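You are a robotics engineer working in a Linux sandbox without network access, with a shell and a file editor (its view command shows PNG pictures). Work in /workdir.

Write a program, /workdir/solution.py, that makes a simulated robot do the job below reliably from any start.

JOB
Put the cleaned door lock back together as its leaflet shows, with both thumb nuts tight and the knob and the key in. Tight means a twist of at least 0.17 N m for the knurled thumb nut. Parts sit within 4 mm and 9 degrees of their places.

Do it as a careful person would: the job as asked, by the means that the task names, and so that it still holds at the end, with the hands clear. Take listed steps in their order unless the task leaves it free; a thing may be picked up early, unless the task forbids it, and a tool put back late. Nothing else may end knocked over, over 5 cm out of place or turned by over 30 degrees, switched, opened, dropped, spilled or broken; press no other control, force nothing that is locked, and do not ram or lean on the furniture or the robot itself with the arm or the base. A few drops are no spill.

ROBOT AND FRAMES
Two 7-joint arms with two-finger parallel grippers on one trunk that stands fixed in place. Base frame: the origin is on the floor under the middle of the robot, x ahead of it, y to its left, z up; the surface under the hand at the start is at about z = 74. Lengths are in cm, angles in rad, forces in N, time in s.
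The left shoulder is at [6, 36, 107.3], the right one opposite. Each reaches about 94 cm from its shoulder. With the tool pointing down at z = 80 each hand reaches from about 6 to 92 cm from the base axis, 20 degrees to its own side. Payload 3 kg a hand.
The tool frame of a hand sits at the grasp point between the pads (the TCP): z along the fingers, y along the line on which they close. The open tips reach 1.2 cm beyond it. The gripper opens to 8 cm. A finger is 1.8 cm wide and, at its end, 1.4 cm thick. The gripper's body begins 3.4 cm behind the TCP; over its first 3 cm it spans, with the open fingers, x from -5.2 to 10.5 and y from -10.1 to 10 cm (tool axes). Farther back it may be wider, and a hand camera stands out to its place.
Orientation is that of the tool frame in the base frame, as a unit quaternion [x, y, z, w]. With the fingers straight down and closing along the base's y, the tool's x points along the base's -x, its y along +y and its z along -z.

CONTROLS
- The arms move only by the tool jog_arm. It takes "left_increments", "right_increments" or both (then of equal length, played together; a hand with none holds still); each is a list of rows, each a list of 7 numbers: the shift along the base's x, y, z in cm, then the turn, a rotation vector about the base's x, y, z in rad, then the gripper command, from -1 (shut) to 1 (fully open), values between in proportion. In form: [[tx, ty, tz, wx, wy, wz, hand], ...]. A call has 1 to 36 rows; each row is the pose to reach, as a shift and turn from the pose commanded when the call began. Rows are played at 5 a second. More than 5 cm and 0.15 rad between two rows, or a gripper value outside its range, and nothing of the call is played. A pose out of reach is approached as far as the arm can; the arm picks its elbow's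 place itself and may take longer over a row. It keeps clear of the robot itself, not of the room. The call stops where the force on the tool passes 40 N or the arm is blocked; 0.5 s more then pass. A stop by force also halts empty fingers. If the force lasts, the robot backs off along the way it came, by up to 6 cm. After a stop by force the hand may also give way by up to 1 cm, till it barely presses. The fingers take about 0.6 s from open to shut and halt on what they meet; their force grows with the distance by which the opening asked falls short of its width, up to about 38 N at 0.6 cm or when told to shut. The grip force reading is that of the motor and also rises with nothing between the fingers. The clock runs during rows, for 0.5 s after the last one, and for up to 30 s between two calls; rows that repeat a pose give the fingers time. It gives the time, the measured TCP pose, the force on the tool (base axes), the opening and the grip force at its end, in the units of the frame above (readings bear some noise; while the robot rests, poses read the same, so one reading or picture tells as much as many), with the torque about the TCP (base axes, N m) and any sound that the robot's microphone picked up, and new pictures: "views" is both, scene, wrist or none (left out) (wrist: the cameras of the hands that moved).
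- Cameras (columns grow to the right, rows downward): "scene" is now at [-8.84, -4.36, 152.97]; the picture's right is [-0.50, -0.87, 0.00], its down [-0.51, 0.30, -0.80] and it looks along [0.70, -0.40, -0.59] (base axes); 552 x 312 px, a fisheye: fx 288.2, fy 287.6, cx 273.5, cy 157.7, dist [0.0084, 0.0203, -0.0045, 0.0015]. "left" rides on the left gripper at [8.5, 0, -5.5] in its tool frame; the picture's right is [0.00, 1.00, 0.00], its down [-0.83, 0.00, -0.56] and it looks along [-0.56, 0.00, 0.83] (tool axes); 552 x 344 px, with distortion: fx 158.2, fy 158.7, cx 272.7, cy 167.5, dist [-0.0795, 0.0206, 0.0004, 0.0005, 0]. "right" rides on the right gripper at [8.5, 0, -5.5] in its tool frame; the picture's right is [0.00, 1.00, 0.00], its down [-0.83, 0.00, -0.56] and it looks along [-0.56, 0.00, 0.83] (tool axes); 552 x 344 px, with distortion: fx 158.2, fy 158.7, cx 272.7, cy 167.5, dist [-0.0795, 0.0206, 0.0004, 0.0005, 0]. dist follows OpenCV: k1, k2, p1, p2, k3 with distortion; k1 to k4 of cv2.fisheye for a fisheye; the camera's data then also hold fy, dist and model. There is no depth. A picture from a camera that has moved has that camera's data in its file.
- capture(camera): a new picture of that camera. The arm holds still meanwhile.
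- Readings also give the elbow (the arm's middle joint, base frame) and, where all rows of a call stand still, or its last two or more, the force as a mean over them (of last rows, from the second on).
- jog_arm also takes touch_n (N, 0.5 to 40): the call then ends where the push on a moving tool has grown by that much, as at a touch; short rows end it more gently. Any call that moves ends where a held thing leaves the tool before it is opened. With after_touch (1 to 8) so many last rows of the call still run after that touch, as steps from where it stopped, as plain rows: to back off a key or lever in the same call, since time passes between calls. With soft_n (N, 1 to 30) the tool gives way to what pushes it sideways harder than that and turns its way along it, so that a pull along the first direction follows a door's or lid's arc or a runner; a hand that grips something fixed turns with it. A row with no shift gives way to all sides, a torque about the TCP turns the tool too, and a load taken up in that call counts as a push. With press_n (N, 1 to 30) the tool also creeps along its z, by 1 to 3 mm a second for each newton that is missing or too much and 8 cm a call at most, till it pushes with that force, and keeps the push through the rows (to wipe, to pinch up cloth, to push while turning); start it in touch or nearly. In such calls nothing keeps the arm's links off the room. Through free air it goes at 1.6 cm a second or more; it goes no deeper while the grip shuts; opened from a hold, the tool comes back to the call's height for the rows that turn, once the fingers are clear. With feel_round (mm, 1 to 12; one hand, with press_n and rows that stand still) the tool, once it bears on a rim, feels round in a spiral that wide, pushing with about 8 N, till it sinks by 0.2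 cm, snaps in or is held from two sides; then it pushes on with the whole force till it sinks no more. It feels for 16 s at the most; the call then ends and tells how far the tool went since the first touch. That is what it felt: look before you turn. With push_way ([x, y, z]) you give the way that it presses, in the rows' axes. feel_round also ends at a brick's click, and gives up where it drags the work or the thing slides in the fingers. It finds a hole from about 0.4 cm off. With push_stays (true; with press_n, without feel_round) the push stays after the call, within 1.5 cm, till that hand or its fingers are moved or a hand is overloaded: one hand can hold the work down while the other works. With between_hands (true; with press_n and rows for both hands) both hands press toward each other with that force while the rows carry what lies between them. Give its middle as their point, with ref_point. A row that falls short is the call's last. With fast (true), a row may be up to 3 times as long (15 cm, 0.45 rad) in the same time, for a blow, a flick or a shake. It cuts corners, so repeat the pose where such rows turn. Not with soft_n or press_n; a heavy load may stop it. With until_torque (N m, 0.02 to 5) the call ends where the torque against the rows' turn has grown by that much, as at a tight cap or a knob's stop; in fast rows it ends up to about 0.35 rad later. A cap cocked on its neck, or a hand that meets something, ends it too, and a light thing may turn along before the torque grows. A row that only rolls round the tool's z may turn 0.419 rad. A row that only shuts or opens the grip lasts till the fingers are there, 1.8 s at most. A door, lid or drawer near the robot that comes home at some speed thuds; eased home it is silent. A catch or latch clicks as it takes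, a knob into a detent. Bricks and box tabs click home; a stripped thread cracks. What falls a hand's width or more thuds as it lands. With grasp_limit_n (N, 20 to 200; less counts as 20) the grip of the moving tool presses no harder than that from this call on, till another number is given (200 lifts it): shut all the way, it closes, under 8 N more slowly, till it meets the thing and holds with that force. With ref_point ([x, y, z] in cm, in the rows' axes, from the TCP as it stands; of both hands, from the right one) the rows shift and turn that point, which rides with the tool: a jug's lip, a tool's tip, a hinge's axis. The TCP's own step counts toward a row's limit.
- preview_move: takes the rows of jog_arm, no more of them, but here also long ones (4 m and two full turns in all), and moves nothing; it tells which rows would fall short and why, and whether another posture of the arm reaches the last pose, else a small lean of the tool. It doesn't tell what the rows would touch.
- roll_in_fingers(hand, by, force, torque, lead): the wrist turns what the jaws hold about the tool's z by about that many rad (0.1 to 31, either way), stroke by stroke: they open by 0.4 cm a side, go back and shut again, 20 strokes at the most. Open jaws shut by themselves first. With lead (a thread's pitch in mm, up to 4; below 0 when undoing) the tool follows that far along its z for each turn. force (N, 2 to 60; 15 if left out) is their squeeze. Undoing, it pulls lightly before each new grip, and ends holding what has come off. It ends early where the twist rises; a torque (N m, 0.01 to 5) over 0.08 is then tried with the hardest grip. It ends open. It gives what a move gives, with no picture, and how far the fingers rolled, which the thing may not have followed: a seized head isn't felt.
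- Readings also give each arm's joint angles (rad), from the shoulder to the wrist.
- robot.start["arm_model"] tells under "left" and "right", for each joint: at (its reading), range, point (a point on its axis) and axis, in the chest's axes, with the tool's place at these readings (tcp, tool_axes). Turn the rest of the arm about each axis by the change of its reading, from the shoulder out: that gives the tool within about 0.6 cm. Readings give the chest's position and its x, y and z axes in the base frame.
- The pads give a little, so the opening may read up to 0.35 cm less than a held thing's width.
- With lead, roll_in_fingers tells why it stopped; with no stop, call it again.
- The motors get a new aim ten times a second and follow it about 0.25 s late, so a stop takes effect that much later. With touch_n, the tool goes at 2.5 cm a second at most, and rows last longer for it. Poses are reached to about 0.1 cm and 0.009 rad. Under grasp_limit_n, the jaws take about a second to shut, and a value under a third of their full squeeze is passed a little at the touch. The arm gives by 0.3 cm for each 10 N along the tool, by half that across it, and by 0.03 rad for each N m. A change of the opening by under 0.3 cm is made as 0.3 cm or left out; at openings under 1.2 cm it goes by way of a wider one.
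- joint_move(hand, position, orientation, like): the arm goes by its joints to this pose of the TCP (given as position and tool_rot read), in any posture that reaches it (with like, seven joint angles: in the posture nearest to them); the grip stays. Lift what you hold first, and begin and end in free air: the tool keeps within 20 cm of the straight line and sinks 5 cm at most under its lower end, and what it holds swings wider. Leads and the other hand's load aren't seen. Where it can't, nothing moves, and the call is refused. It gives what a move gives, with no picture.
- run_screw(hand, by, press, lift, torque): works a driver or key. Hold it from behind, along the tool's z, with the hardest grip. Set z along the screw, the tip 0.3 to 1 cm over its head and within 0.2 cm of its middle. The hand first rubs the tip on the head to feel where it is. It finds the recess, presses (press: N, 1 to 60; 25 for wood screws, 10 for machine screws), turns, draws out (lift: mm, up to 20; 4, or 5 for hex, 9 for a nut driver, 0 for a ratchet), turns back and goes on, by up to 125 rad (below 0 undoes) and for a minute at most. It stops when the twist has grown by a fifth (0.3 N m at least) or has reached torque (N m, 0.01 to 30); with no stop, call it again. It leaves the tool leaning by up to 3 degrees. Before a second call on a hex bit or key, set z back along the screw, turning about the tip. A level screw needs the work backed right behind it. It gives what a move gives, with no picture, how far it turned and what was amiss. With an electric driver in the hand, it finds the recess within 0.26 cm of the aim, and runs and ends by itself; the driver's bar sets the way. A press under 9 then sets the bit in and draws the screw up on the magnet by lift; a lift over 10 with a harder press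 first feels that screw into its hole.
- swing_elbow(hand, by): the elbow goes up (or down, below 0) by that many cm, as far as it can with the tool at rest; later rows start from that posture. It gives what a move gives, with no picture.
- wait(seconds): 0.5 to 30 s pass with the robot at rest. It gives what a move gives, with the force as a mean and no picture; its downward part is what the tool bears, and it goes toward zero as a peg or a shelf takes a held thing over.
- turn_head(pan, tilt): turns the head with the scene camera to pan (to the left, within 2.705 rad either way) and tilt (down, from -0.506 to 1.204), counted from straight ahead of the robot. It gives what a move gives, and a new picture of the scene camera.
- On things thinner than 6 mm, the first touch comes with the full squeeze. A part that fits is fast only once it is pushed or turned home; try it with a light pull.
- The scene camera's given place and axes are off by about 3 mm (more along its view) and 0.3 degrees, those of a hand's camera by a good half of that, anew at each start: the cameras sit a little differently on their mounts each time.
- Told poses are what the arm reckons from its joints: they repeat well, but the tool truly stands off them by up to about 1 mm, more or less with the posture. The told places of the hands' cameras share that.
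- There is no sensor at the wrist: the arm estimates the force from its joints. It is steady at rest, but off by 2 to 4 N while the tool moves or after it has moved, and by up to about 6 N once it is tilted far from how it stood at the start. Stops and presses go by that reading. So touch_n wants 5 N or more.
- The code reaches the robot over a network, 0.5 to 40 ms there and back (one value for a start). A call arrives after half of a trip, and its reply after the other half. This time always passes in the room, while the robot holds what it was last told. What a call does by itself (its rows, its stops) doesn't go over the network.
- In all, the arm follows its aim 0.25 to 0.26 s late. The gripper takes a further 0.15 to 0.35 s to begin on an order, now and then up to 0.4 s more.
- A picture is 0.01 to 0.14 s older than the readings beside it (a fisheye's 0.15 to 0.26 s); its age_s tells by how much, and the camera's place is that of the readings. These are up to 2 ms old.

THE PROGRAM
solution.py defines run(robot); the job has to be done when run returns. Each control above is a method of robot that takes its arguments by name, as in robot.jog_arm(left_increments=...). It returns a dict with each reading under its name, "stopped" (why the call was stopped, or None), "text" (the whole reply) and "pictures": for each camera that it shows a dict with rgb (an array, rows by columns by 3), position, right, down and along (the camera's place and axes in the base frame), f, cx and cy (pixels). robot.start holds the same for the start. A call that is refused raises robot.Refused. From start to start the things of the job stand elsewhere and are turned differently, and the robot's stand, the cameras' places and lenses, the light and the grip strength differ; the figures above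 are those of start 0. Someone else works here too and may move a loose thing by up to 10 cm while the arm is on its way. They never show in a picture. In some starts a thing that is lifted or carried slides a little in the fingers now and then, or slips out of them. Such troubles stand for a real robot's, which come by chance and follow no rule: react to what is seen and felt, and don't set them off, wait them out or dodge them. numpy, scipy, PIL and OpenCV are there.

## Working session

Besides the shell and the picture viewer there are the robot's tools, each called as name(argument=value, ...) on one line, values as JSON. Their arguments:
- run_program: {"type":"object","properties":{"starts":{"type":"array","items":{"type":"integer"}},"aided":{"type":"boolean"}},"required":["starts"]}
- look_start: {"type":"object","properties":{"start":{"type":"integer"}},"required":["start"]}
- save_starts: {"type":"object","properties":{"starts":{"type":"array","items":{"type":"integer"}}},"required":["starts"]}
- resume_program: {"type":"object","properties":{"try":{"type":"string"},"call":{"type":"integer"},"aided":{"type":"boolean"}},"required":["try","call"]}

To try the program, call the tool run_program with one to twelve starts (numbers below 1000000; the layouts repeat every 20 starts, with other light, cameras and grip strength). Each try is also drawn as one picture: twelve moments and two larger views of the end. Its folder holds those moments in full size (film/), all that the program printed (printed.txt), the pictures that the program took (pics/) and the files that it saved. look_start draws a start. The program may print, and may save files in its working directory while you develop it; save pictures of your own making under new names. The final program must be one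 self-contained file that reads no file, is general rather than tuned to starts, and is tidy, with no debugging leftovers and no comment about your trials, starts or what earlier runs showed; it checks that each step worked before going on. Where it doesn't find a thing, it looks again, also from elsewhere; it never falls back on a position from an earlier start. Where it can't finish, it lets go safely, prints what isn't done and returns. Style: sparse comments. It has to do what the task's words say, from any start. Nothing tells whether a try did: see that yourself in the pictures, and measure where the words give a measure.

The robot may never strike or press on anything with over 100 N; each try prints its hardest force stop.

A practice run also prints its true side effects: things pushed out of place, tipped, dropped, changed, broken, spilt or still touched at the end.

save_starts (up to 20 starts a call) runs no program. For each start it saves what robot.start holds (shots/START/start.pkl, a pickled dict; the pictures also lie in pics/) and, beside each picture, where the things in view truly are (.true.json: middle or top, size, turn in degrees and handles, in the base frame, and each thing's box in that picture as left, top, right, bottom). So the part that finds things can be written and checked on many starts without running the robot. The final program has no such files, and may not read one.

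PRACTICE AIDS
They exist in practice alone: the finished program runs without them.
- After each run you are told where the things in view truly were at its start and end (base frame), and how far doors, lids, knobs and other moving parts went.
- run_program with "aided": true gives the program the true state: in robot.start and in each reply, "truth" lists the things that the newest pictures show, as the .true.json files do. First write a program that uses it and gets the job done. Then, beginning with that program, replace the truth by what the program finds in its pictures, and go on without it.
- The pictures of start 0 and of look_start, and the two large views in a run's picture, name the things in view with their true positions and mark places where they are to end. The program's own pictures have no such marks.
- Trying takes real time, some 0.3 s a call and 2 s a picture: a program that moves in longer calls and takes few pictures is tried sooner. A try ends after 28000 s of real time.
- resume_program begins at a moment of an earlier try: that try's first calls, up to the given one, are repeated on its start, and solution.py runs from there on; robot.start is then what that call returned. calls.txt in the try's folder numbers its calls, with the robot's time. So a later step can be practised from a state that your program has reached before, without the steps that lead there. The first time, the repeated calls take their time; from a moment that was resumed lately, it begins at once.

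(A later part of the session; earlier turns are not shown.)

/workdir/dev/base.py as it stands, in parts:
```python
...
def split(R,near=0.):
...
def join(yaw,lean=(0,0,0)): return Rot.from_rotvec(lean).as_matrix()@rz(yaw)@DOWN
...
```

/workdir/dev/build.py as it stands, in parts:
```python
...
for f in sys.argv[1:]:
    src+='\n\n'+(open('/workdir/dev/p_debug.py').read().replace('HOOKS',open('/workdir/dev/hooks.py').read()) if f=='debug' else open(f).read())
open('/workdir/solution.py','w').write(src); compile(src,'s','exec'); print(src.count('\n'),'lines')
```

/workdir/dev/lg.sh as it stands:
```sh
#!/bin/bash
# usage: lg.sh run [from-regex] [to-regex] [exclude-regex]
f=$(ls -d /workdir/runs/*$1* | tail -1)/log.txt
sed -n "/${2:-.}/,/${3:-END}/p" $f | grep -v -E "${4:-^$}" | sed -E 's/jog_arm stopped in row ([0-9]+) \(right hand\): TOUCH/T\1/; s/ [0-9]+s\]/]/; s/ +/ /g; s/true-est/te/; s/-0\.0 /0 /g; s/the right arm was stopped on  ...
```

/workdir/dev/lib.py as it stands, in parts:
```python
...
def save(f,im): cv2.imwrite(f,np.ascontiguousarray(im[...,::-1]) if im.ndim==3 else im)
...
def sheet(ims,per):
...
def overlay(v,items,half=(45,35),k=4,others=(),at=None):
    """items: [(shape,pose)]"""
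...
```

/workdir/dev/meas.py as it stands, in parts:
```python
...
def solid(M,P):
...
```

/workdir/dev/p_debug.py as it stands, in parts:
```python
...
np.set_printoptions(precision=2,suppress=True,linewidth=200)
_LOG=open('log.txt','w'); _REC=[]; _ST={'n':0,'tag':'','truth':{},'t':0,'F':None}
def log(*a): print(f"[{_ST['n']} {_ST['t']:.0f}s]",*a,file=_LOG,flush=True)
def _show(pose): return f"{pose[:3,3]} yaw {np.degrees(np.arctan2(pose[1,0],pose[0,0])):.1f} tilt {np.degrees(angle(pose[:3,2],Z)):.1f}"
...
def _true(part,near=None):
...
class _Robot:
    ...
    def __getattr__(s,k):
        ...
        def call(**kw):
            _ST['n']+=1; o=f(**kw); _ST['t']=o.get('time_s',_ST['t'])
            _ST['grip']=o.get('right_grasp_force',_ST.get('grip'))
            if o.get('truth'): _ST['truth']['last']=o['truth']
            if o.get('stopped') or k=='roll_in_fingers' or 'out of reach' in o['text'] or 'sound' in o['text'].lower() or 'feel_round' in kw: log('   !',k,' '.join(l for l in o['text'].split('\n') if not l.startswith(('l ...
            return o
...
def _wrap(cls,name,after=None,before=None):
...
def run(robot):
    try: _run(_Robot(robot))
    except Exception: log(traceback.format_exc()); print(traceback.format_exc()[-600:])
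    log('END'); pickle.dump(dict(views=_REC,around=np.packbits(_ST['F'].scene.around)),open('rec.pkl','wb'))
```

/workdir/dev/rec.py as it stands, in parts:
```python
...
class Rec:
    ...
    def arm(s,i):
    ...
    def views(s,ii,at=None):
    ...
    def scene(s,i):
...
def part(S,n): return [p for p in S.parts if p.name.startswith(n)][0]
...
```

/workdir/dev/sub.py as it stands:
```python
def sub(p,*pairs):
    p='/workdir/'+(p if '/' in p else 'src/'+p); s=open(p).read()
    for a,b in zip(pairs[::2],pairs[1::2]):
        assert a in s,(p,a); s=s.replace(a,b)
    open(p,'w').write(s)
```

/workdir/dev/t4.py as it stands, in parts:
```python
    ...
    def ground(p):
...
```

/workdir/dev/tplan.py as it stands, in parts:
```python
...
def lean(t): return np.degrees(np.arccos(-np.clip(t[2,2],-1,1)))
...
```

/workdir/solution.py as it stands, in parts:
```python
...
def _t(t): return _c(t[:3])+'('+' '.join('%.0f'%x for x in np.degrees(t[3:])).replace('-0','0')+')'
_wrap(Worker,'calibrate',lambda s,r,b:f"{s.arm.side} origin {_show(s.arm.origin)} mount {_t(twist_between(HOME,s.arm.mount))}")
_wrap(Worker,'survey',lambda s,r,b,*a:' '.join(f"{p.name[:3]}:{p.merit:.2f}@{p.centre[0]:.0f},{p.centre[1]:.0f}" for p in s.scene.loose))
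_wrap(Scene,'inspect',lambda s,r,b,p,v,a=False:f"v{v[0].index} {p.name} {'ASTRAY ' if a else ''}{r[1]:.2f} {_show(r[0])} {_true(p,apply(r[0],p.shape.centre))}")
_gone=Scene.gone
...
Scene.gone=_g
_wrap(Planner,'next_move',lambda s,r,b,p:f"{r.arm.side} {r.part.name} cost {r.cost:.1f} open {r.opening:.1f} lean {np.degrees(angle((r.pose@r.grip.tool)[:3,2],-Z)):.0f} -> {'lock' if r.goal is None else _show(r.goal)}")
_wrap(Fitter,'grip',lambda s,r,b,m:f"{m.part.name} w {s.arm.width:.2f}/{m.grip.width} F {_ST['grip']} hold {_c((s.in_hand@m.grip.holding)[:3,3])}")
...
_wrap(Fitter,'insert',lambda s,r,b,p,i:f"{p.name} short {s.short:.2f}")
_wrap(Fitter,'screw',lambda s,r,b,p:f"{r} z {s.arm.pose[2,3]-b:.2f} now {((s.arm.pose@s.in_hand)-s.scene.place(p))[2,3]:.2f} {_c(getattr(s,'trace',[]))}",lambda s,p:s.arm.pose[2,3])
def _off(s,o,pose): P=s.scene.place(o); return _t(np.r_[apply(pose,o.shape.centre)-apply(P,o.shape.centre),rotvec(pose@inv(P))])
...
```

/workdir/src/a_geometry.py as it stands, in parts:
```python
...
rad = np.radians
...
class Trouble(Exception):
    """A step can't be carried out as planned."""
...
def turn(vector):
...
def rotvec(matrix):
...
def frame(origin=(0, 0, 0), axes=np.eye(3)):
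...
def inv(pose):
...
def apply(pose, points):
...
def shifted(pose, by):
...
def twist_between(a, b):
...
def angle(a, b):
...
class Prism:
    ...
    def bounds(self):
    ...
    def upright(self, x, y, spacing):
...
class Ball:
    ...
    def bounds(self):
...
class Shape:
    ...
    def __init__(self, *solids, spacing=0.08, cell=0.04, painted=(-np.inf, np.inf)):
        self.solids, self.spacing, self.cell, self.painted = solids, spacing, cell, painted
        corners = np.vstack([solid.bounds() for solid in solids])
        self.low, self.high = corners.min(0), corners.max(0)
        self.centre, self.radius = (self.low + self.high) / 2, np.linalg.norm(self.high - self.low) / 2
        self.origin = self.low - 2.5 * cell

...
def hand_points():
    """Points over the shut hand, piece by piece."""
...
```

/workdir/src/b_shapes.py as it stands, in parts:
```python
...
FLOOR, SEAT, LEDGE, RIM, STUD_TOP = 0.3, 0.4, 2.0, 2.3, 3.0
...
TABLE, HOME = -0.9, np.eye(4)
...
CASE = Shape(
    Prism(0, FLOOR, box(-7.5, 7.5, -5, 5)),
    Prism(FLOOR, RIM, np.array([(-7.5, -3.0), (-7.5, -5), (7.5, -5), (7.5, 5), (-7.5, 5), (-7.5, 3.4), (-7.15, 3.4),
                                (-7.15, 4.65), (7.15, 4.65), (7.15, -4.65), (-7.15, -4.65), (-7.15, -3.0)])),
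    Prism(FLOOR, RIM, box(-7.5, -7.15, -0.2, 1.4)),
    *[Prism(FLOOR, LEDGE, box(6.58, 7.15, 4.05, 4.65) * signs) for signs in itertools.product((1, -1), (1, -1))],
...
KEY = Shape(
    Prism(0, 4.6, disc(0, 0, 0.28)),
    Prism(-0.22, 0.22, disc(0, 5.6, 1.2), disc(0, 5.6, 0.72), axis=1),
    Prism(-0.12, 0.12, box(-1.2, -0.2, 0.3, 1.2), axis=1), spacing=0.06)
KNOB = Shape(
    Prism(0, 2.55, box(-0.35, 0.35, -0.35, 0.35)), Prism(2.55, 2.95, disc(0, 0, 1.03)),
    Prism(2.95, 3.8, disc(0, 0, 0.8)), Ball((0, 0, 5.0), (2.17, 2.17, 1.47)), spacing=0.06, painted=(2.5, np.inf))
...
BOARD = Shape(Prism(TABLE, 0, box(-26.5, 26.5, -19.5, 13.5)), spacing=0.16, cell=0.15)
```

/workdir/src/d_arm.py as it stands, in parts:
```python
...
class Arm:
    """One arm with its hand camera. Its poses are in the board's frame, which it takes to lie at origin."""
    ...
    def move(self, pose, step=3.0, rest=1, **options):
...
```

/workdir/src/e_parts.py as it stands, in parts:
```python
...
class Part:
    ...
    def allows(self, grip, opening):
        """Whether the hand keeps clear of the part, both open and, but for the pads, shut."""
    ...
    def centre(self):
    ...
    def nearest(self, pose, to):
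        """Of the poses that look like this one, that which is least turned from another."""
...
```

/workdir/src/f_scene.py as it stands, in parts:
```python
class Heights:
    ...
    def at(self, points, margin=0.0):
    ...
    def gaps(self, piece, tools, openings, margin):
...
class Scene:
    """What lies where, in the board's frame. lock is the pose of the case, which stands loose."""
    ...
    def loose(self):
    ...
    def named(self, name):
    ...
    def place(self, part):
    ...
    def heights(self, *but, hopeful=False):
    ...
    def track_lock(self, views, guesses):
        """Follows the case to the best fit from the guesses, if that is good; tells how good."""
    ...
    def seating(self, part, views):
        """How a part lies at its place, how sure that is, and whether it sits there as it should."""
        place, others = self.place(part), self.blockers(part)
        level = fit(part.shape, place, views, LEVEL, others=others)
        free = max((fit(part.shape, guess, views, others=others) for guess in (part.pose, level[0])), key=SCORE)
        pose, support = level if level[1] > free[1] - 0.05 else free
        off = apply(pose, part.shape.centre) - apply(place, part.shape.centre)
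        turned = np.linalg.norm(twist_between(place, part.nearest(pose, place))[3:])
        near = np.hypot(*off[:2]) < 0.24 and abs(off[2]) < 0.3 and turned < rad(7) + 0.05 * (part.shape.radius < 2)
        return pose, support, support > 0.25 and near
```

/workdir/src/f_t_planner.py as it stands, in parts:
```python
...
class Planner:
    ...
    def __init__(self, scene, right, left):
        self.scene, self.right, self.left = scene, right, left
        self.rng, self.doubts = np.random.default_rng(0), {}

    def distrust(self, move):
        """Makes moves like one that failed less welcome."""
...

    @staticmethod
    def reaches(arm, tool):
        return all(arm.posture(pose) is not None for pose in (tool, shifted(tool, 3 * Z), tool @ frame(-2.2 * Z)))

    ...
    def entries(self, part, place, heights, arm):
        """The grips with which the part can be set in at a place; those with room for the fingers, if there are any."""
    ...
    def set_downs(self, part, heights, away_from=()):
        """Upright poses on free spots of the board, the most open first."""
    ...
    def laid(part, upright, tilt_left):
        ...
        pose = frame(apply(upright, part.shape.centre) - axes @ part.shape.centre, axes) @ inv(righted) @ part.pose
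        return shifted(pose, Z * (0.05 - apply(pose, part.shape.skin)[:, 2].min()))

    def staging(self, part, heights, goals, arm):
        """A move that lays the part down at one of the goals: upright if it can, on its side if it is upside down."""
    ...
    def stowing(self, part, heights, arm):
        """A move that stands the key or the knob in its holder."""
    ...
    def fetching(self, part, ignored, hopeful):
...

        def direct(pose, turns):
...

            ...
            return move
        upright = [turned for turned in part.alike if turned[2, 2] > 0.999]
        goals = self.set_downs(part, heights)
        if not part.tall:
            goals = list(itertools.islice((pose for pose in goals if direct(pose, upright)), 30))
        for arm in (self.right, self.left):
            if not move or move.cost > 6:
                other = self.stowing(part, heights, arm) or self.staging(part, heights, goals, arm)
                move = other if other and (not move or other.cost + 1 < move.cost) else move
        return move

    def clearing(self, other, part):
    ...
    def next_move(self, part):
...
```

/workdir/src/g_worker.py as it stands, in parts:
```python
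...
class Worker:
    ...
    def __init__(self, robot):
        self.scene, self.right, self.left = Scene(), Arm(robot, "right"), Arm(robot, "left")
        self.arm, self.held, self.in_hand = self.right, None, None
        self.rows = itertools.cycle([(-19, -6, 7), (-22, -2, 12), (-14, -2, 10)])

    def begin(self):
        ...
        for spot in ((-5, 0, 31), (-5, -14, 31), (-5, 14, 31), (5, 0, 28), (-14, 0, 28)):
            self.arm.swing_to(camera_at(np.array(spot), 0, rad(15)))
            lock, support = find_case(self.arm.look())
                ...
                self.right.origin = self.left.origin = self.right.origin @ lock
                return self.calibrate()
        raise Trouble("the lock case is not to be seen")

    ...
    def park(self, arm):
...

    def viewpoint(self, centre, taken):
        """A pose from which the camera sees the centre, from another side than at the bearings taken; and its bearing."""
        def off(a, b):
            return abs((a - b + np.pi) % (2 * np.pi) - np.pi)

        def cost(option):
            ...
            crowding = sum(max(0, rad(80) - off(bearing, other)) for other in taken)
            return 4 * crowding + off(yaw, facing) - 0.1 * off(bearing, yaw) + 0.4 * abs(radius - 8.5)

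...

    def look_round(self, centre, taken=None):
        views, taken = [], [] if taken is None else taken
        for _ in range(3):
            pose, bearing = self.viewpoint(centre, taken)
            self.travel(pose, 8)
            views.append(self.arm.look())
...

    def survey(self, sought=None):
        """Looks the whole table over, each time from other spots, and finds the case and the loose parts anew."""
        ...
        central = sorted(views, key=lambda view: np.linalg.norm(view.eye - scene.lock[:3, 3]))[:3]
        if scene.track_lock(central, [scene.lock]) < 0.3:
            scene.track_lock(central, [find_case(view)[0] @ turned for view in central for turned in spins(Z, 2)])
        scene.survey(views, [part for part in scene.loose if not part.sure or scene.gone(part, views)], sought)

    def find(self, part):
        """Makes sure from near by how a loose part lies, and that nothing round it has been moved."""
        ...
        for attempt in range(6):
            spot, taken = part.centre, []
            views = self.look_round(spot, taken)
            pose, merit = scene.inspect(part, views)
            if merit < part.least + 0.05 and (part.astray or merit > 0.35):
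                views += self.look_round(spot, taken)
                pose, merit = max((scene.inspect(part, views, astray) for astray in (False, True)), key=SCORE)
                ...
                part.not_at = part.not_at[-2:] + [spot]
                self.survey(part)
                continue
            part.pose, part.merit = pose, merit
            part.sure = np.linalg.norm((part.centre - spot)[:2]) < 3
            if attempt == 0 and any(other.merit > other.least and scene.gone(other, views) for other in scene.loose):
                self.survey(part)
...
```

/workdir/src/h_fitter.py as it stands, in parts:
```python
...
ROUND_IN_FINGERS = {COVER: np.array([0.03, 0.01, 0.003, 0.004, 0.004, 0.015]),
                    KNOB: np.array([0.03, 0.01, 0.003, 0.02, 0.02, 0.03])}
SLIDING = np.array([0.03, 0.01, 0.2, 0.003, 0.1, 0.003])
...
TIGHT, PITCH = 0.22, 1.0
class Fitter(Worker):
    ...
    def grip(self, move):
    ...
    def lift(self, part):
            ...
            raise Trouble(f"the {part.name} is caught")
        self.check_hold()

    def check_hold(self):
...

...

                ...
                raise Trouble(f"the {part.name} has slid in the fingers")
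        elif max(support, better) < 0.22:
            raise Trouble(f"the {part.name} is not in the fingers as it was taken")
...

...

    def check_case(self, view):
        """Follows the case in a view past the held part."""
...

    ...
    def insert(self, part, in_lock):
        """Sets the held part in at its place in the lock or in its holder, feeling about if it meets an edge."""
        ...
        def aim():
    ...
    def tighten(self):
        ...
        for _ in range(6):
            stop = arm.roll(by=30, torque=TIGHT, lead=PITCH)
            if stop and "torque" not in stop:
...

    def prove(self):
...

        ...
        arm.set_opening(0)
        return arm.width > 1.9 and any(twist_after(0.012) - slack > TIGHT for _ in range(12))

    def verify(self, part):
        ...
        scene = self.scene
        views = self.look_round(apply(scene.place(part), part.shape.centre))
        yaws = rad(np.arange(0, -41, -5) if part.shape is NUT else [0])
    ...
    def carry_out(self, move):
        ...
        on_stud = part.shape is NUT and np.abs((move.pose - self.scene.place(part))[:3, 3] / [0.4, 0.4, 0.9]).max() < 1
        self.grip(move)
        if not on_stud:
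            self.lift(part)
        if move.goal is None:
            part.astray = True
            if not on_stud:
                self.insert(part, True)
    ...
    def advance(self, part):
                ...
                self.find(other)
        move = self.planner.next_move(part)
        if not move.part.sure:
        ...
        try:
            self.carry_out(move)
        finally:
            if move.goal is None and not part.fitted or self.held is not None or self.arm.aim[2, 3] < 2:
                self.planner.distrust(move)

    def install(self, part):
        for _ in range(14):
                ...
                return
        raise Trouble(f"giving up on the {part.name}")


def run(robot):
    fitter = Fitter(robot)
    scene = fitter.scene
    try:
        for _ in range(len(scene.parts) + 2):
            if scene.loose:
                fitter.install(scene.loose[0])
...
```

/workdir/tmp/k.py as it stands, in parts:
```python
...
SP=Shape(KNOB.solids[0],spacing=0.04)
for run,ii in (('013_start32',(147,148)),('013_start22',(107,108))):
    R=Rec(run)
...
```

```bash
cd /workdir; python - <<'E'
import sys; sys.path.insert(0,'dev')
from sub import sub
sub('src/h_fitter.py','''        try:
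            self.carry_out(move)
        finally:
            if move.goal is None and not part.fitted or self.held is not None or self.arm.aim[2, 3] < 2:
                self.planner.distrust(move)
''','''        try:
            self.carry_out(move)
        except Trouble:
            self.planner.distrust(move)
            raise
''','max(support, better) < 0.22','max(support, better) < 0.18',
'''        self.grip(move)
        if not on_stud:
            self.lift(part)
        if move.goal is None:
            part.astray = True
''','''        self.grip(move)
        part.astray = move.goal is None
        if not on_stud:
            self.lift(part)
        if move.goal is None:
''','''        raise Trouble(f"giving up on the {part.name}")
''','''        raise Trouble(f"giving up on the {part.name}")

    def withdraw(self):
        for _ in range(2):
            try:
                return self.park(self.arm)
            except Trouble as trouble:
                print(trouble)
''','torque=TIGHT, lead','torque=0.15, lead','for _ in range(12))','for _ in range(25))')
sub('src/g_worker.py','''        self.arm, self.held, self.in_hand = self.right, None, None
''','''        self.arm, self.held, self.in_hand, self.case_lost = self.right, None, None, False
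''','''        if scene.track_lock(central, [scene.lock]) < 0.3:
''','''        self.case_lost = False
        if scene.track_lock(central, [scene.lock]) < 0.3:
''','''                self.survey(part)
                continue
''','''                self.survey(part)
                if part.astray and attempt == 1:
                    part.pose = scene.lock @ frame(Z * RIM / 2 - part.shape.centre)
                continue
''')
sub('dev/p_debug.py',"_ST['n']+=1; o=f(**kw);","_ST['n']+=1; t0=time.time(); o=f(**kw); _ST['real'][k]=_ST['real'].get(k,0)+time.time()-t0;",
"_ST={'n':0,","_T0=time.time(); _ST={'real':{},'fits':[],'n':0,",
"    log('END');","    log('END real %.0f cpu %.0f'%(time.time()-_T0,time.process_time()),{k:round(v) for k,v in _ST['real'].items()});",
"if o.get('stopped') or k==","if o.get('stopped') and not ('changed by as much' in o['stopped'] and _ST['tag'].endswith('/step')) or k==")
E
cat > dev/hooks.py <<'E'
def _c(v): return '['+' '.join(('%.2f'%x).replace('-0.00','0').replace('0.00','0').replace('0.','.',abs(x)<1) for x in v)+']'
def _t(t): return _c(t[:3])+'('+' '.join('%.0f'%x for x in np.degrees(t[3:])).replace('-0','0')+')'
_fit=fit
def fit(*a,**k):
    r=_fit(*a,**k); _ST['fits']=_ST['fits'][-40:]+[r]; return r
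def _clear(*a): _ST['fits']=[]
_wrap(Worker,'calibrate',lambda s,r,b:f"{s.arm.side} origin {_show(s.arm.origin)} mount {_t(twist_between(HOME,s.arm.mount))}")
_wrap(Worker,'survey',lambda s,r,b,*a:' '.join(f"{p.name[:3]}:{p.merit:.2f}@{p.centre[0]:.0f},{p.centre[1]:.0f}" for p in s.scene.loose))
_wrap(Scene,'inspect',lambda s,r,b,p,v,a=False:f"v{v[0].index} {p.name} {'ASTRAY ' if a else ''}{r[1]:.2f} {_show(r[0])} {_true(p,apply(r[0],p.shape.centre))}")
_gone=Scene.gone
def _g(s,p,v):
    r=_gone(s,p,v)
    if r: log('GONE',p.name,_true(p))
    return r
Scene.gone=_g
_wrap(Arm,'swing_to',lambda s,r,b,p:f"q3 {b:.1f}->{s.joints[2]:.1f}" if abs(b-s.joints[2])>.7 else None,lambda s,p:s.joints[2])
_wrap(Planner,'next_move',lambda s,r,b,p:f"{r.arm.side} {r.part.name} cost {r.cost:.1f} open {r.opening:.1f} lean {np.degrees(angle((r.pose@r.grip.tool)[:3,2],-Z)):.0f} -> {'lock' if r.goal is None else _show(r.goal)}")
_wrap(Fitter,'grip',lambda s,r,b,m:f"{m.part.name} v{len(_REC)-1} {_ST['fits'][-1][1]:.2f} w {s.arm.width:.2f}/{m.grip.width} F {_ST['grip']} hold {_c((s.in_hand@m.grip.holding)[:3,3])}")
def _inh(s,p,q): return _t(np.r_[apply(p,s.held.shape.centre)-apply(q,s.held.shape.centre),rotvec(p@inv(q))])
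_wrap(Fitter,'lift',lambda s,r,b,p:None)
_wrap(Fitter,'check_hold',lambda s,r,b:f"v{r.index} {_ST['fits'][0][1]:.2f}/{max(f[1] for f in _ST['fits'][1:7]):.2f} {_inh(s,s.in_hand,b)}{' SLID' if s.gripped is not b else ''}",lambda s:_clear() or s.gripped)
_wrap(Fitter,'check_case',lambda s,r,b,v:f"{len(_ST['fits'])}:{_ST['fits'][-1][1]:.2f} {_t(twist_between(b,s.scene.lock))}",lambda s,v:_clear() or s.scene.lock)
_wrap(Fitter,'step',lambda s,r,b,t,st,f=7:f"{'touch' if r else 'down'} {(s.arm.pose-t)[2,3]:.2f} F {_c(s.arm.force)}" if st<.2 else None)
def _yaw(p): return np.degrees(np.arctan2(*-p[1::-1,0]))
_wrap(Fitter,'insert',lambda s,r,b,p,i:f"{p.name} short {(s.arm.pose@s.in_hand-(s.scene.place(p) if i else p.stand))[2,3]:.2f} camera yaw {_yaw(s.arm.pose)+180:.0f}")
_wrap(Fitter,'tighten',lambda s,r,b:f"{r} z {s.arm.pose[2,3]-b:.2f}",lambda s:s.arm.pose[2,3])
_mv=Arm.move
def _m(s,*a,**k):
    r=_mv(s,*a,**k); _ST.setdefault('tq',[]).append(s.torque[2]); return r
Arm.move=_m
def _pr(s,r,b):
    n=len(_ST['tq'])
    if r and EXTRA:
        for _ in range(EXTRA): s.arm.move(s.arm.aim@frame(axes=turn(Z*.012)),rest=2)
    return f"{r} {_c(_ST['tq'][:n])} {_c(_ST['tq'][n:])}"
EXTRA=6
_wrap(Fitter,'prove',_pr,lambda s:_ST.update(tq=[]))
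def _off(s,o,pose): P=s.place(o); pose=o.nearest(pose,P); return _t(np.r_[apply(pose,o.shape.centre)-apply(P,o.shape.centre),rotvec(pose@inv(P))])
def _seat(s,r,b,p,v):
    f=_ST['fits']; m=f"{p.name[:3]} {'ok' if r[2] else 'BAD'} {f[0][1]:.2f}/{max(f[1][1],f[2][1]):.2f}{_off(s,p,r[0])}"
    _ST.setdefault('seat',[]).append(m)
_wrap(Scene,'seating',_seat,_clear)
_wrap(Scene,'track_lock',lambda s,r,b,*a:_ST.update(ls=r))
def _caseyaw():
    c=[t for t in _ST['truth'].get('last',[]) if 'case' in t['name'] and 'size' in t]
    if not c: return ''
    F=_ST['F']; return f"case te {_c((apply(inv(F.right.origin),c[0]['centre'])-F.scene.lock[:3,3])[:2])} {c[0]['yaw']+90:.0f}"
_wrap(Fitter,'verify',lambda s,r,b,p:f"v{len(_REC)-3} {_ST['seat'][-1]} {_true(p)} lock {_ST['ls']:.2f} {_t(twist_between(HOME,s.scene.lock))} {_caseyaw()}\n      others "+' '.join(_ST['seat'][:-1]),lambda s,p:_ST.update(seat=[]))
_wrap(Fitter,'recover',lambda s,r,b:'')
E
cat > tmp/s.py <<'E'
import sys; sys.path.insert(0,'dev')
from rec import *
for run in ('013_start22','013_start29','013_start32'):
    R=Rec(run); ii=R.find('verify'); groups=[ii[k:k+3] for k in range(0,len(ii),3)]
    for g in groups:
        S=R.scene(g[-1]); V=R.views(g); p=S.loose[0]; t=time.time()
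        sup=S.track_lock(V,[S.lock]); out=[]
        for o in [p]+[o for o in S.parts if o.fitted and (o.tall or not S.named('cover').fitted)]:
            pose,s,ok=S.seating(o,V); P=S.place(o); q=o.nearest(pose,P)
            d=apply(q,o.shape.centre)-apply(P,o.shape.centre)
            if o is p or not ok: out.append(f"{o.name[:3]} {'ok' if ok else 'BAD'} {s:.2f} {d.round(2)} {np.degrees(rotvec(q@inv(P))).round()}")
        c=[t for t in R.r[g[-1]]['truth'] if 'case' in t['name'] and 'size' in t][0]
        print(run[-2:],g[0],'%.2f'%sup,(apply(inv(R.r[g[-1]]['origin']),c['centre'])-S.lock[:3,3])[:2].round(2),' | '.join(out),'%.1fs'%(time.time()-t))
E
python tmp/s.py
```

```text
22 47 0.57 [-0.02  0.15] dea ok 0.70 [-0.04 -0.01  0.  ] [ 0. -0.  0.] 1.6s
22 66 0.55 [0.05 0.08] bra ok 0.67 [ 0.01 -0.02  0.  ] [-0.  0.  0.] 1.7s
22 76 0.62 [0.01 0.11] cop ok 0.70 [-0.01 -0.01  0.  ] [-0.  0.  1.] 1.9s
22 86 0.55 [-0.01  0.13] lat ok 0.65 [ 0.18 -0.04  0.  ] [-0. -0. -0.] 2.4s
22 96 0.54 [0.02 0.1 ] fol ok 0.53 [-0.03  0.   -0.  ] [-0.  0. -2.] 3.0s
22 136 0.56 [0.01 0.12] spr ok 0.52 [-0.02 -0.06 -0.  ] [0. 0. 1.] | bra BAD 0.61 [-0.03 -0.03  0.24] [-6.  6.  1.] 2.3s
22 162 0.51 [-0.01  0.08] cov ok 0.53 [-0.04 -0.05  0.11] [-0.  2.  0.] | cop BAD 0.93 [-0.    0.04  0.  ] [ 0. -0.  8.] | fol BAD 0.60 [-0.11 -0.01  0.1 ] [0. 9. 4.] 2.6s
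22 172 0.62 [-0.05  0.09] fir ok 0.60 [-0.03 -0.01 -0.05] [2. 2. 6.] 1.0s
22 182 0.60 [0.01 0.18] sec ok 0.58 [ 0.02 -0.01 -0.  ] [-0. -0. -0.] 1.3s
29 23 0.49 [ 0.02 -0.02] dea ok 0.64 [0.02 0.02 0.  ] [ 0. -0.  0.] 1.6s
29 33 0.54 [ 0.07 -0.02] bra ok 0.58 [0.02 0.02 0.  ] [-0. -0. -0.] 1.7s
29 43 0.54 [ 0.07 -0.01] cop ok 0.61 [-0.03 -0.    0.  ] [ 0.  0. -1.] 1.9s
29 53 0.54 [0.06 0.02] lat ok 0.59 [-0.02  0.02  0.  ] [ 0.  0. -0.] 2.5s
29 63 0.51 [0.08 0.01] fol ok 0.57 [-0.02 -0.03 -0.  ] [-0. -0. -2.] | bra BAD 0.58 [0.04 0.06 0.12] [ 9.  1. -0.] 2.5s
29 90 0.35 [-0.19 -0.  ] spr BAD 0.48 [-0.5  -0.26  0.24] [ 1. -2. -0.] | bra BAD 0.69 [-0.3   0.11  0.38] [-8.  5. -2.] | cop BAD 0.72 [-0.28  0.13  0.18] [-4.  2. -3.] 2.3s
29 112 0.47 [0.15 0.  ] cov ok 0.47 [0.07 0.02 0.27] [-2. -0. -0.] | bra BAD 0.00 [0. 0. 0.] [0. 0. 0.] | cop BAD 0.00 [0. 0. 0.] [0. 0. 0.] | lat BAD 0.84 [0.06 0.06 0.42] [-3. -2.  0.] | spr BAD 0.00 [0. 0. 0.] [0. 0. 0.] 2.2s
32 23 0.52 [0.07 0.07] dea ok 0.67 [-0.04  0.    0.06] [ 0. -0.  0.] 1.6s
32 33 0.55 [0.03 0.  ] bra ok 0.64 [ 0.01 -0.05  0.  ] [0. 0. 0.] 2.0s
32 43 0.53 [0.12 0.09] cop ok 0.61 [ 0.02 -0.    0.  ] [ 0.  0. -0.] | bra BAD 0.60 [-0.02  0.03  0.2 ] [ 9.  1. -1.] 2.0s
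32 56 0.49 [0.1  0.09] lat ok 0.64 [-0.15 -0.01  0.21] [-0. -1. -0.] 2.5s
32 66 0.48 [0.05 0.01] fol ok 0.51 [-0.05 -0.01 -0.  ] [-0. -0. -3.] | bra BAD 0.61 [ 0.01  0.04 -0.25] [ 8. -6. -1.] 2.4s
32 77 0.47 [0.09 0.06] spr ok 0.45 [-0.13  0.02 -0.  ] [-0. -0.  1.] | bra BAD 0.64 [-0.06  0.25  0.41] [-10.   7.  -5.] | cop BAD 0.66 [-0.03  0.27  0.25] [-7.  3. -6.] | lat BAD 0.64 [-0.13 -0.02  0.38] [-1.  1. -0.] 2.3s
32 93 0.54 [ 0.07 -0.05] cov ok 0.43 [-0.02  0.01  0.  ] [-0. -0.  0.] | bra BAD 0.00 [0. 0. 0.] [0. 0. 0.] | cop BAD 0.00 [0. 0. 0.] [0. 0. 0.] | fol BAD 0.75 [-0.14 -0.13  0.06] [ -5.  18. -11.] | spr BAD 0.91 [ 0.04 -0.5  -0.02] [-0.  4. -0.] 2.4s
32 114 0.54 [-0.04 -0.03] fir ok 0.57 [ 0.   -0.03  0.03] [-2. -3. -7.] 1.2s
32 129 0.55 [ 0.04 -0.05] sec ok 0.52 [ 0.01 -0.01 -0.  ] [-0.  0.  4.] 1.3s
32 139 0.44 [0.1  0.03] key ok 0.44 [-0.06  0.01  0.  ] [ 0. -0. -2.] 1.4s
32 149 0.52 [0.11 0.04] kno ok 0.50 [0.03 0.02 0.09] [ 1. -2. -0.] 1.6s
```

```bash
cd /workdir; cat > dev/ov.py <<'E'
from rec import *
# usage: ov.py run k half_w half_h per idx... : case and placed parts drawn over views, scene as of next record
R=Rec(sys.argv[1]); k=float(sys.argv[2]); w,h,per=map(int,sys.argv[3:6]); ii=list(map(int,sys.argv[6:])); S=R.scene(min(ii[-1]+1,len(R.r)-1)); ims=[]
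for i,v in zip(ii,R.views(ii)):
    print(i,v.eye,end='; ')
    ims.append(overlay(v,[(CASE,S.lock)]+[(p.shape,p.pose) for p in S.parts if p.fitted][-3:],(w,h),k))
save('tmp/a.png',sheet(ims,per))
E
python dev/ov.py 013_start29 2.6 105 85 3 90 91 92;  W=170 dev/lg.sh 013_start29 | awk -F'[][]' '$2>300 && $2<352' | grep -E "verify|insert|step|inspect" | head
```

```text
90 [ 3.93  -6.049 14.427]; 91 [ 3.923 10.802 14.427]; 92 [-3.103  2.329 14.446]; [306] inspect v83 spring 0.77 [ -2.99 -13.92 -0. ] yaw -1.5 tilt 0.0 te [ 0.05 -0.02 -0.01] yaw -1 tilt 0 
[326] step down to 0.42 F [-.60 .30 .70] 
[326] insert spring short 0.30 
[335] verify v90 spring OK 0.49 [-.05 .10 -.10](0 -2 0) lock 0.33 [.11 .32 0](0 0 1) te [ 0.09 -0.01 0.09] yaw 1 tilt 20
[347] inspect v93 cover 1.10 [-18.06 6.48 1. ] yaw -0.1 tilt 0.0 te [ 0.11 -0.03 -0.01] yaw 0 tilt 0 
```

View /workdir/tmp/a.png

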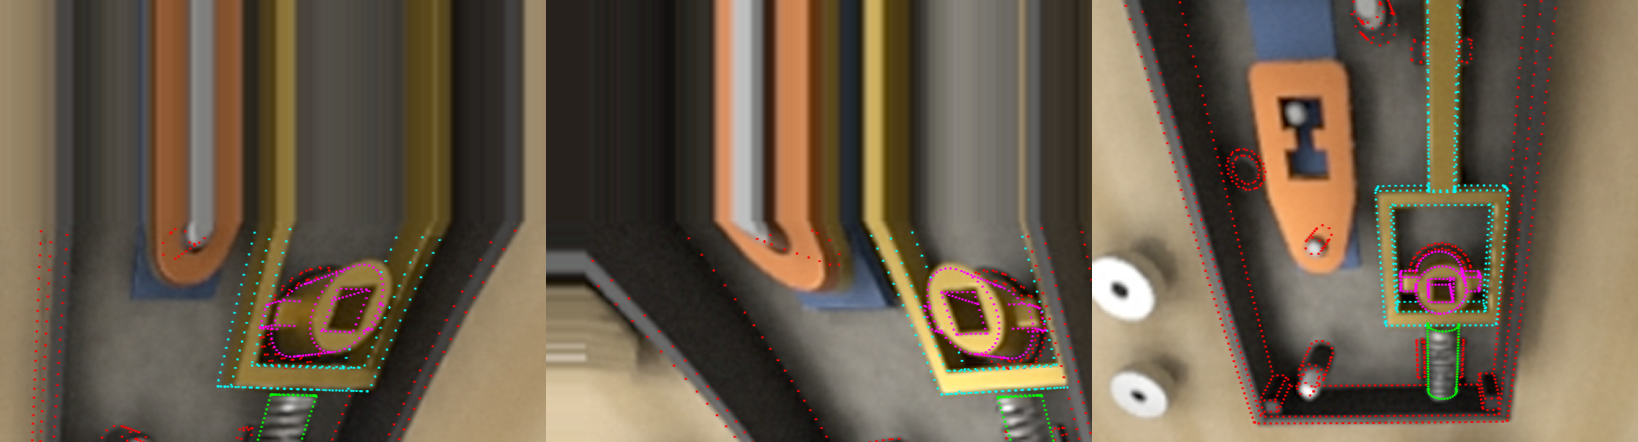

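```bash
cd /workdir; python - <<'E'
import sys; sys.path.insert(0,'dev')
from sub import sub
sub('src/g_worker.py','''    def viewpoint(self, centre, taken):
        """A pose from which the camera sees the centre, from another side than at the bearings taken; and its bearing."""
''','''    def viewpoint(self, centre, whole, taken):
        """A pose from which to see the centre and, if may be, the whole round it, not at the bearings taken; and its bearing."""
''','''            return 4 * crowding + off(yaw, facing) - 0.1''','''            cut_off = max(0, ((centre - whole) @ turn(Z * yaw)[:, 0]).max() - radius * np.cos(bearing - yaw) - 2.8)
            return 4 * crowding + 0.6 * cut_off + off(yaw, facing) - 0.1''',
'''    def look_round(self, centre, taken=None):
        views, taken = [], [] if taken is None else taken
        for _ in range(3):
            pose, bearing = self.viewpoint(centre, taken)
''','''    def look_round(self, centre, whole, taken):
        views = []
        for _ in range(3):
            pose, bearing = self.viewpoint(centre, whole, taken)
''','''            spot, taken = part.centre, []
            views = self.look_round(spot, taken)
''','''            spot, whole, taken = part.centre, apply(part.pose, part.shape.corners), []
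            views = self.look_round(spot, whole, taken)
''','''views += self.look_round(spot, taken)''','''views += self.look_round(spot, whole, taken)''')
sub('src/a_geometry.py','''        corners = np.vstack([solid.bounds() for solid in solids])
        self.low, self.high = corners.min(0), corners.max(0)
''','''        bounds = np.vstack([solid.bounds() for solid in solids])
        self.low, self.high = bounds.min(0), bounds.max(0)
        self.corners = np.array(list(itertools.product(*zip(self.low, self.high))))
''')
sub('src/h_fitter.py','self.look_round(apply(scene.place(part), part.shape.centre))','self.look_round(apply(scene.place(part), part.shape.centre), apply(scene.lock, CASE.corners), [])')
sub('src/f_scene.py','level if level[1] > free[1] - 0.05 else free','level if level[1] > min(0.45, free[1] - 0.05) else free')
E
cat > dev/tlie.py <<'E'
from tplan import *
# lying key / knob at random spots, everything before it fitted
name=sys.argv[1]; rng=np.random.default_rng(int(sys.argv[2])); n=int(sys.argv[3])
for k in range(n):
    S,P=scene(22); p=S.named(name)
    for q in S.parts:
        if q is p: break
        q.pose,q.fitted=q.place,True
    if name=='key': S.named('knob').pose=S.named('knob').stand
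    H=S.heights(p)
    while True:
        yaw=rng.uniform(0,6.28); A=turn(Z*yaw)@(turn(X*rad(90-1)) if name=='key' else turn(X*rad(float(sys.argv[4]) if len(sys.argv)>4 else 69)))@turn(Z*np.pi*rng.integers(2))
        pose=frame(np.r_[rng.uniform(-16,24),rng.uniform(-14,10),0]-A@p.shape.centre,A); pts=apply(pose,p.shape.skin); pose=shifted(pose,-Z*pts[:,2].min())
        if H.at(pts,0.3).max()<0.1: break
    p.pose=pose; out=[f"{p.centre[:2].round(0)} axis {np.degrees(np.arctan2(A[1,2],A[0,2])):.0f}:"]; t0=time.time()
    for j in range(5):
        try: m=P.next_move(p)
        except Trouble as e: out.append('**FAIL'); break
        l=lean(m.pose@m.grip.tool); x=f"w{m.grip.width:.1f}/{m.opening:.1f} L{l:.0f}:{m.cost:.1f}"
        if m.goal is None: out.append(f"in {x} then L{lean(S.place(p)@m.grip.tool):.0f}"); break
        out.append(f"[{m.arm.side[0]} {m.part.name[:3]} {x}>{'stand' if m.goal is m.part.stand else (apply(m.goal,m.part.shape.centre)[:2].round(0),round(np.degrees(angle(m.goal[:3,2],Z))))}]"); m.part.pose=m.goal
    print(*out,'%.0fs'%(time.time()-t0),flush=True)
E
python dev/tlie.py key 0 10; python dev/tlie.py knob 0 8;  python dev/tlie.py knob 0 3 180
```

```text
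[-14. -14.] axis 139: [r key w2.4/4.2 L0:8.6>(array([-15., -14.]), 89)] [r key w2.4/4.2 L1:8.5>(array([-15., -14.]), 89)] [r key w2.4/4.2 L0:8.5>(array([-15., -14.]), 89)] [r key w2.4/4.2 L0:8.5>(array([-15., -14.]), 89)] [r key w2.4/4.2 L0:8.5>(array([-15., -14.]), 89)] 4s
[ 18. -13.] axis -89: [r key w2.4/4.2 L0:8.6>(array([  6., -14.]), 89)] [r key w2.4/4.2 L1:8.5>(array([  6., -14.]), 89)] [r key w2.4/4.2 L0:8.5>(array([  6., -14.]), 89)] [r key w2.4/4.2 L0:8.5>(array([  6., -14.]), 89)] [r key w2.4/4.2 L0:8.5>(array([  6., -14.]), 89)] 4s
[19. -1.] axis 173: **FAIL 4s
[  1. -13.] axis 18: [r key w2.4/4.2 L0:8.6>(array([ -0., -14.]), 89)] [r key w2.4/4.2 L0:8.5>(array([ -0., -14.]), 89)] [r key w2.4/4.2 L0:8.5>(array([ -0., -14.]), 89)] [r key w2.4/4.2 L0:8.5>(array([ -0., -14.]), 89)] [r key w2.4/4.2 L0:8.5>(array([  0., -14.]), 89)] 4s
[24. 10.] axis 48: [r key w0.6/1.6 L4:10.4>(array([  6., -11.]), 89)] [r key w2.4/4.2 L1:8.5>(array([  6., -11.]), 89)] [r key w2.4/4.2 L0:8.5>(array([  6., -11.]), 89)] [r key w2.4/4.2 L0:8.5>(array([  6., -11.]), 89)] [r key w2.4/4.2 L0:8.5>(array([  6., -11.]), 89)] 4s
[13. -1.] axis -41: [r key w2.4/2.9 L23:13.6>(array([  6., -11.]), 89)] [r key w2.4/4.2 L0:8.5>(array([  6., -11.]), 89)] [r key w2.4/4.2 L0:8.5>(array([  6., -11.]), 89)] [r key w2.4/4.2 L0:8.5>(array([  6., -11.]), 89)] [r key w2.4/4.2 L0:8.5>(array([  6., -11.]), 89)] 6s
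[20.  8.] axis 22: [r key w2.4/3.4 L0:9.3>(array([  6., -11.]), 89)] [r key w2.4/4.2 L0:8.5>(array([  6., -11.]), 89)] [r key w2.4/4.2 L0:8.5>(array([  6., -11.]), 89)] [r key w2.4/4.2 L0:8.5>(array([  6., -11.]), 89)] [r key w2.4/4.2 L0:8.5>(array([  6., -11.]), 89)] 4s
[  9. -12.] axis -8: [r key w2.4/4.2 L0:8.6>(array([  6., -11.]), 89)] [r key w2.4/4.2 L0:8.5>(array([  6., -11.]), 89)] [r key w2.4/4.2 L0:8.5>(array([  6., -11.]), 89)] [r key w2.4/4.2 L0:8.5>(array([  6., -11.]), 89)] [r key w2.4/4.2 L0:8.5>(array([  6., -11.]), 89)] 4s
[ -3. -10.] axis -69: [r key w2.4/4.2 L0:8.6>(array([ -3., -11.]), 89)] [r key w2.4/4.2 L1:8.5>(array([ -3., -11.]), 89)] [r key w2.4/4.2 L0:8.5>(array([ -3., -11.]), 89)] [r key w2.4/4.2 L0:8.5>(array([ -3., -11.]), 89)] [r key w2.4/4.2 L0:8.5>(array([ -3., -11.]), 89)] 4s
[ -7. -13.] axis 72: [r key w2.4/4.2 L0:8.6>(array([ -6., -14.]), 89)] [r key w2.4/4.2 L1:8.5>(array([ -6., -14.]), 89)] [r key w2.4/4.2 L0:8.5>(array([ -6., -14.]), 89)] [r key w2.4/4.2 L0:8.5>(array([ -6., -14.]), 89)] [r key w2.4/4.2 L0:8.5>(array([ -6., -14.]), 89)] 4s
[-14. -14.] axis 139: in w4.4/6.2 L45:3.2 then L24 1s
[ 18. -13.] axis -89: in w4.4/6.2 L45:3.2 then L24 1s
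[  1. -13.] axis 18: in w4.4/5.4 L16:5.3 then L60 1s
[24. 10.] axis 48: [r kno w4.4/6.2 L9:8.3>(array([  6., -14.]), 69)] in w4.4/6.2 L45:3.2 then L24 8s
[13. -1.] axis -41: [r kno w4.4/5.4 L1:9.5>(array([  6., -14.]), 69)] in w4.4/6.2 L45:3.2 then L24 5s
[20.  8.] axis 22: in w4.4/4.9 L33:5.5 then L36 1s
[  9. -12.] axis -8: in w4.4/6.2 L45:3.2 then L24 1s
[ -3. -10.] axis -69: in w4.4/6.2 L45:3.2 then L24 1s
[-14. -14.] axis 139: [r kno w4.4/6.2 L34:9.2>(array([-15., -14.]), 180)] [r kno w4.4/6.2 L28:6.6>(array([-15., -14.]), 90)] in w4.4/6.2 L54:4.4 then L36 43s
[19. -1.] axis 173: [r kno w4.4/6.2 L39:9.3>(array([  6., -14.]), 180)] [r kno w4.4/6.2 L35:9.2>(array([  6., -14.]), 180)] [r kno w4.4/6.2 L28:6.0>(array([  6., -14.]), 90)] [r kno w4.4/6.2 L1:8.0>(array([  6., -14.]), 90)] [l kno w4.4/6.2 L54:4.4>stand] 70s
[  1. -13.] axis 18: [r kno w4.4/6.2 L34:9.2>(array([  6., -14.]), 180)] [l kno w4.4/5.4 L30:5.9>(array([  6., -14.]), 90)] in w4.4/6.2 L43:4.8 then L48 37s
```

```bash
cd /workdir; python - <<'E'
import sys; sys.path.insert(0,'dev')
from sub import sub
sub('src/f_t_planner.py','''    @staticmethod
    def laid(part, upright, tilt_left):
        """The part's pose over an upright one with so much of its present tilt left, just touching the board."""''',
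'''    def overhangs(self, key, heights, count=100000):
        """Like set_downs, for a lying key whose bow is to jut over an edge, so that a leaning hand can take it."""
        resting = [(x, 0, z) for x in (-0.4, 0.4) for z in (0.2, 2.4, 4.4)] + [(-1, 0, 0.75)]
        jutting = [(x, 0, z) for x in (-1.4, 0, 1.4) for z in (5.1, 6.6)]
        spots = self.rng.uniform(BOARD.low, BOARD.high, (count, 3)) * [1, 1, 0]
        turns = Rotation.from_rotvec(Z * self.rng.uniform(0, 2 * np.pi, (count, 1))).as_matrix()
        under = heights.at(spots[:, None] + apply(self.laid(key, HOME, np.pi), resting + jutting) @ turns.transpose(0, 2, 1))
        under, beyond = np.split(under, [len(resting)], 1)
        good = np.flatnonzero((np.ptp(under, axis=1) < 0.12) & (under[:, 0] - beyond.max(1) > 0.8))
        return [frame(spots[i] + Z * under[i, 0], turns[i]) for i in good[np.argsort(-under[good, 0].round())]]

    @staticmethod
    def laid(part, upright, tilt_left):
        """The part's pose over an upright one with so much of its present tilt left, just touching the ground."""''',
'''Z * (0.05 - apply(pose, part.shape.skin)[:, 2].min()))''','''Z * (upright[2, 3] + 0.05 - apply(pose, part.shape.skin)[:, 2].min()))''',
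'''        goals = self.set_downs(part, heights)
        if not part.tall:
            goals = list(itertools.islice((pose for pose in goals if direct(pose, upright)), 30))
        for arm in (self.right, self.left):
            if not move or move.cost > 6:
                other = self.stowing(part, heights, arm) or self.staging(part, heights, goals, arm)
                move = other if other and (not move or other.cost + 1 < move.cost) else move
        return move
''','''
        def handy(goal):
            if part.tall and part.pose[2, 2] < -0.5:
                return True
            onward = direct(self.laid(part, goal, np.pi) if part.tall else goal, upright)
            return onward and onward.cost < 6

        @cache
        def goals():
            spots = self.overhangs(part, heights) if part.shape is KEY else self.set_downs(part, heights)
            return list(itertools.islice(filter(handy, spots[:300]), 30))

        for arm in (self.right, self.left):
            if not move or move.cost > 6:
                other = self.stowing(part, heights, arm) or self.staging(part, heights, goals(), arm)
                move = other if other and (not move or other.cost + 1 < move.cost) else move
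        return move
''')
sub('src/h_fitter.py','''                    KNOB: np''','''                    KEY: np.array([0.03, 0.01, 0.003, 0.02, 0.005, 0.02]),
                    KNOB: np''')
sub('dev/tlie.py',"(apply(m.goal,m.part.shape.centre)[:2].round(0),round(np.degrees(angle(m.goal[:3,2],Z))))","(apply(m.goal,m.part.shape.centre).round(0).tolist(),round(np.degrees(angle(m.goal[:3,2],Z))),round(np.degrees(np.arctan2(m.goal[1,2],m.goal[0,2]))))")
E
python dev/tlie.py key 0 10
```

```text
[-14. -14.] axis 139: **FAIL 8s
[ 18. -13.] axis -89: **FAIL 8s
[19. -1.] axis 173: **FAIL 17s
[  1. -13.] axis 18: **FAIL 7s
[24. 10.] axis 48: **FAIL 16s
[13. -1.] axis -41: **FAIL 17s
[20.  8.] axis 22: **FAIL 15s
[  9. -12.] axis -8: **FAIL 7s
[ -3. -10.] axis -69: **FAIL 8s
[ -7. -13.] axis 72: **FAIL 8s
```

```bash
cd /workdir; cat > tmp/o.py <<'E'
import sys; sys.path.insert(0,'dev')
from tplan import *
S,P=scene(22); p=S.named('key')
for q in S.parts:
    if q is p: break
    q.pose,q.fitted=q.place,True
S.named('knob').pose=S.named('knob').stand
H=S.heights(p)
grips=P.entries(p,S.place(p),H,P.right)
print('entries',[(round(g.width,1),round(lean(S.place(p)@g.tool)),np.round((g.tool)[:3,0],1).tolist()) for g in grips if g.width>1])
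for flip in (0,np.pi):
    p.pose=frame((0,-12,.28),turn(X*rad(90))@turn(Z*flip))
    G=P.overhangs(p,H); print(len(G),[g[:3,3].round(0).tolist() for g in G[:300:30]])
    import collections; why=collections.Counter()
    for g in G[::max(1,len(G)//150)]:
        pose=P.laid(p,g,np.pi); T=pose@grips.tool; L=np.degrees(np.arccos(-T[:,2,2])); k=np.flatnonzero((L<55)&(grips.width>1))
        for i in k:
            r={n:round(float(H.gaps(n,T[i][None],2.9,.1)[0]),1) for n in hand_points()}
            bad=[n for n in r if r[n]<0]
            why[(round(g[2,3]),round(L[i]),'up' if T[i][2,0]>0 else 'down',*bad[:1],p.allows(grips[i],2.9),P.reaches(P.right,T[i]))]+=1
    for k,v in sorted(why.items(),key=str): 
        if k[1]>38: print(k,v,end='; ')
    print()
E
python tmp/o.py
```

```text
entries [(np.float64(2.4), 0, [0.0, 1.0, 0.0]), (np.float64(2.4), 12, [0.0, 1.0, 0.2]), (np.float64(2.4), 12, [0.0, 1.0, -0.2]), (np.float64(2.4), 24, [0.0, 0.9, 0.4]), (np.float64(2.4), 24, [0.0, 0.9, -0.4]), (np.float64(2.4), 36, [0.0, 0.8, 0.6]), (np.float64(2.4), 36, [0.0, 0.8, -0.6]), (np.float64(2.4), 48, [0.0, 0.7, 0.7]), (np.float64(2.4), 48, [0.0, 0.7, -0.7]), (np.float64(2.4), 60, [0.0, 0.5, 0.9]), (np.float64(2.4), 0, [-0.0, -1.0, 0.0]), (np.float64(2.4), 12, [-0.0, -1.0, 0.2]), (np.float64(2.4), 12, [-0.0, -1.0, -0.2]), (np.float64(2.4), 24, [-0.0, -0.9, 0.4]), (np.float64(2.4), 36, [-0.0, -0.8, 0.6]), (np.float64(2.4), 48, [-0.0, -0.7, 0.7]), (np.float64(2.4), 60, [-0.0, -0.5, 0.9])]
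425 [[5.0, 4.0, 2.0], [-6.0, 4.0, 2.0], [1.0, -4.0, 2.0], [25.0, -3.0, 0.0], [10.0, -18.0, 0.0], [25.0, 7.0, 0.0], [25.0, -12.0, 0.0], [-25.0, -18.0, 0.0], [-4.0, 12.0, 0.0], [2.0, -18.0, 0.0]]
(0, 42, 'down', 'body', True, False) 64; (0, 42, 'down', 'body', True, True) 85; (0, 42, 'down', 'tips', True, False) 16; (0, 42, 'down', 'tips', True, True) 16; (0, 42, 'up', 'body', True, False) 27; (0, 42, 'up', 'body', True, True) 59; (0, 42, 'up', 'tips', True, False) 9; (0, 42, 'up', 'tips', True, True) 23; (0, 42, 'up', True, False) 19; (0, 42, 'up', True, True) 44; (0, 54, 'down', 'body', True, False) 75; (0, 54, 'down', 'body', True, True) 51; (0, 54, 'down', 'corners', True, True) 1; (0, 54, 'down', 'tips', True, False) 28; (0, 54, 'down', 'tips', True, True) 26; (0, 54, 'up', 'body', True, False) 64; (0, 54, 'up', 'body', True, True) 62; (0, 54, 'up', 'corners', True, True) 1; (0, 54, 'up', 'tips', True, False) 21; (0, 54, 'up', 'tips', True, True) 33; (2, 42, 'down', 'body', True, False) 3; (2, 42, 'down', 'body', True, True) 20; (2, 42, 'down', 'corners', True, False) 4; (2, 42, 'down', 'corners', True, True) 1; (2, 42, 'down', 'tips', True, False) 2; (2, 42, 'down', 'tips', True, True) 2; (2, 42, 'up', 'body', True, True) 13; (2, 42, 'up', 'corners', True, True) 5; (2, 42, 'up', 'tips', True, True) 4; (2, 42, 'up', True, True) 10; (2, 54, 'down', 'body', True, False) 2; (2, 54, 'down', 'body', True, True) 19; (2, 54, 'down', 'corners', True, False) 4; (2, 54, 'down', 'corners', True, True) 1; (2, 54, 'down', 'tips', True, False) 2; (2, 54, 'down', 'tips', True, True) 4; (2, 54, 'up', 'body', True, True) 13; (2, 54, 'up', 'corners', True, False) 1; (2, 54, 'up', 'corners', True, True) 4; (2, 54, 'up', 'tips', True, True) 6; (2, 54, 'up', True, True) 8; 
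438 [[-3.0, 4.0, 2.0], [-6.0, -4.0, 2.0], [25.0, -9.0, 0.0], [-10.0, 12.0, 0.0], [20.0, -18.0, 0.0], [-4.0, 12.0, 0.0], [25.0, -4.0, 0.0], [-25.0, -4.0, 0.0], [-25.0, -11.0, 0.0], [15.0, -18.0, 0.0]]
(0, 42, 'down', 'body', True, False) 77; (0, 42, 'down', 'body', True, True) 87; (0, 42, 'down', 'tips', True, False) 13; (0, 42, 'down', 'tips', True, True) 15; (0, 54, 'down', 'body', True, False) 97; (0, 54, 'down', 'body', True, True) 48; (0, 54, 'down', 'tips', True, False) 34; (0, 54, 'down', 'tips', True, True) 13; (2, 42, 'down', 'body', True, False) 6; (2, 42, 'down', 'body', True, True) 16; (2, 42, 'down', 'corners', True, True) 1; (2, 42, 'down', 'tips', True, False) 1; (2, 42, 'down', 'tips', True, True) 3; (2, 54, 'down', 'body', True, False) 4; (2, 54, 'down', 'body', True, True) 16; (2, 54, 'down', 'corners', True, True) 1; (2, 54, 'down', 'tips', True, False) 2; (2, 54, 'down', 'tips', True, True) 4; 
```

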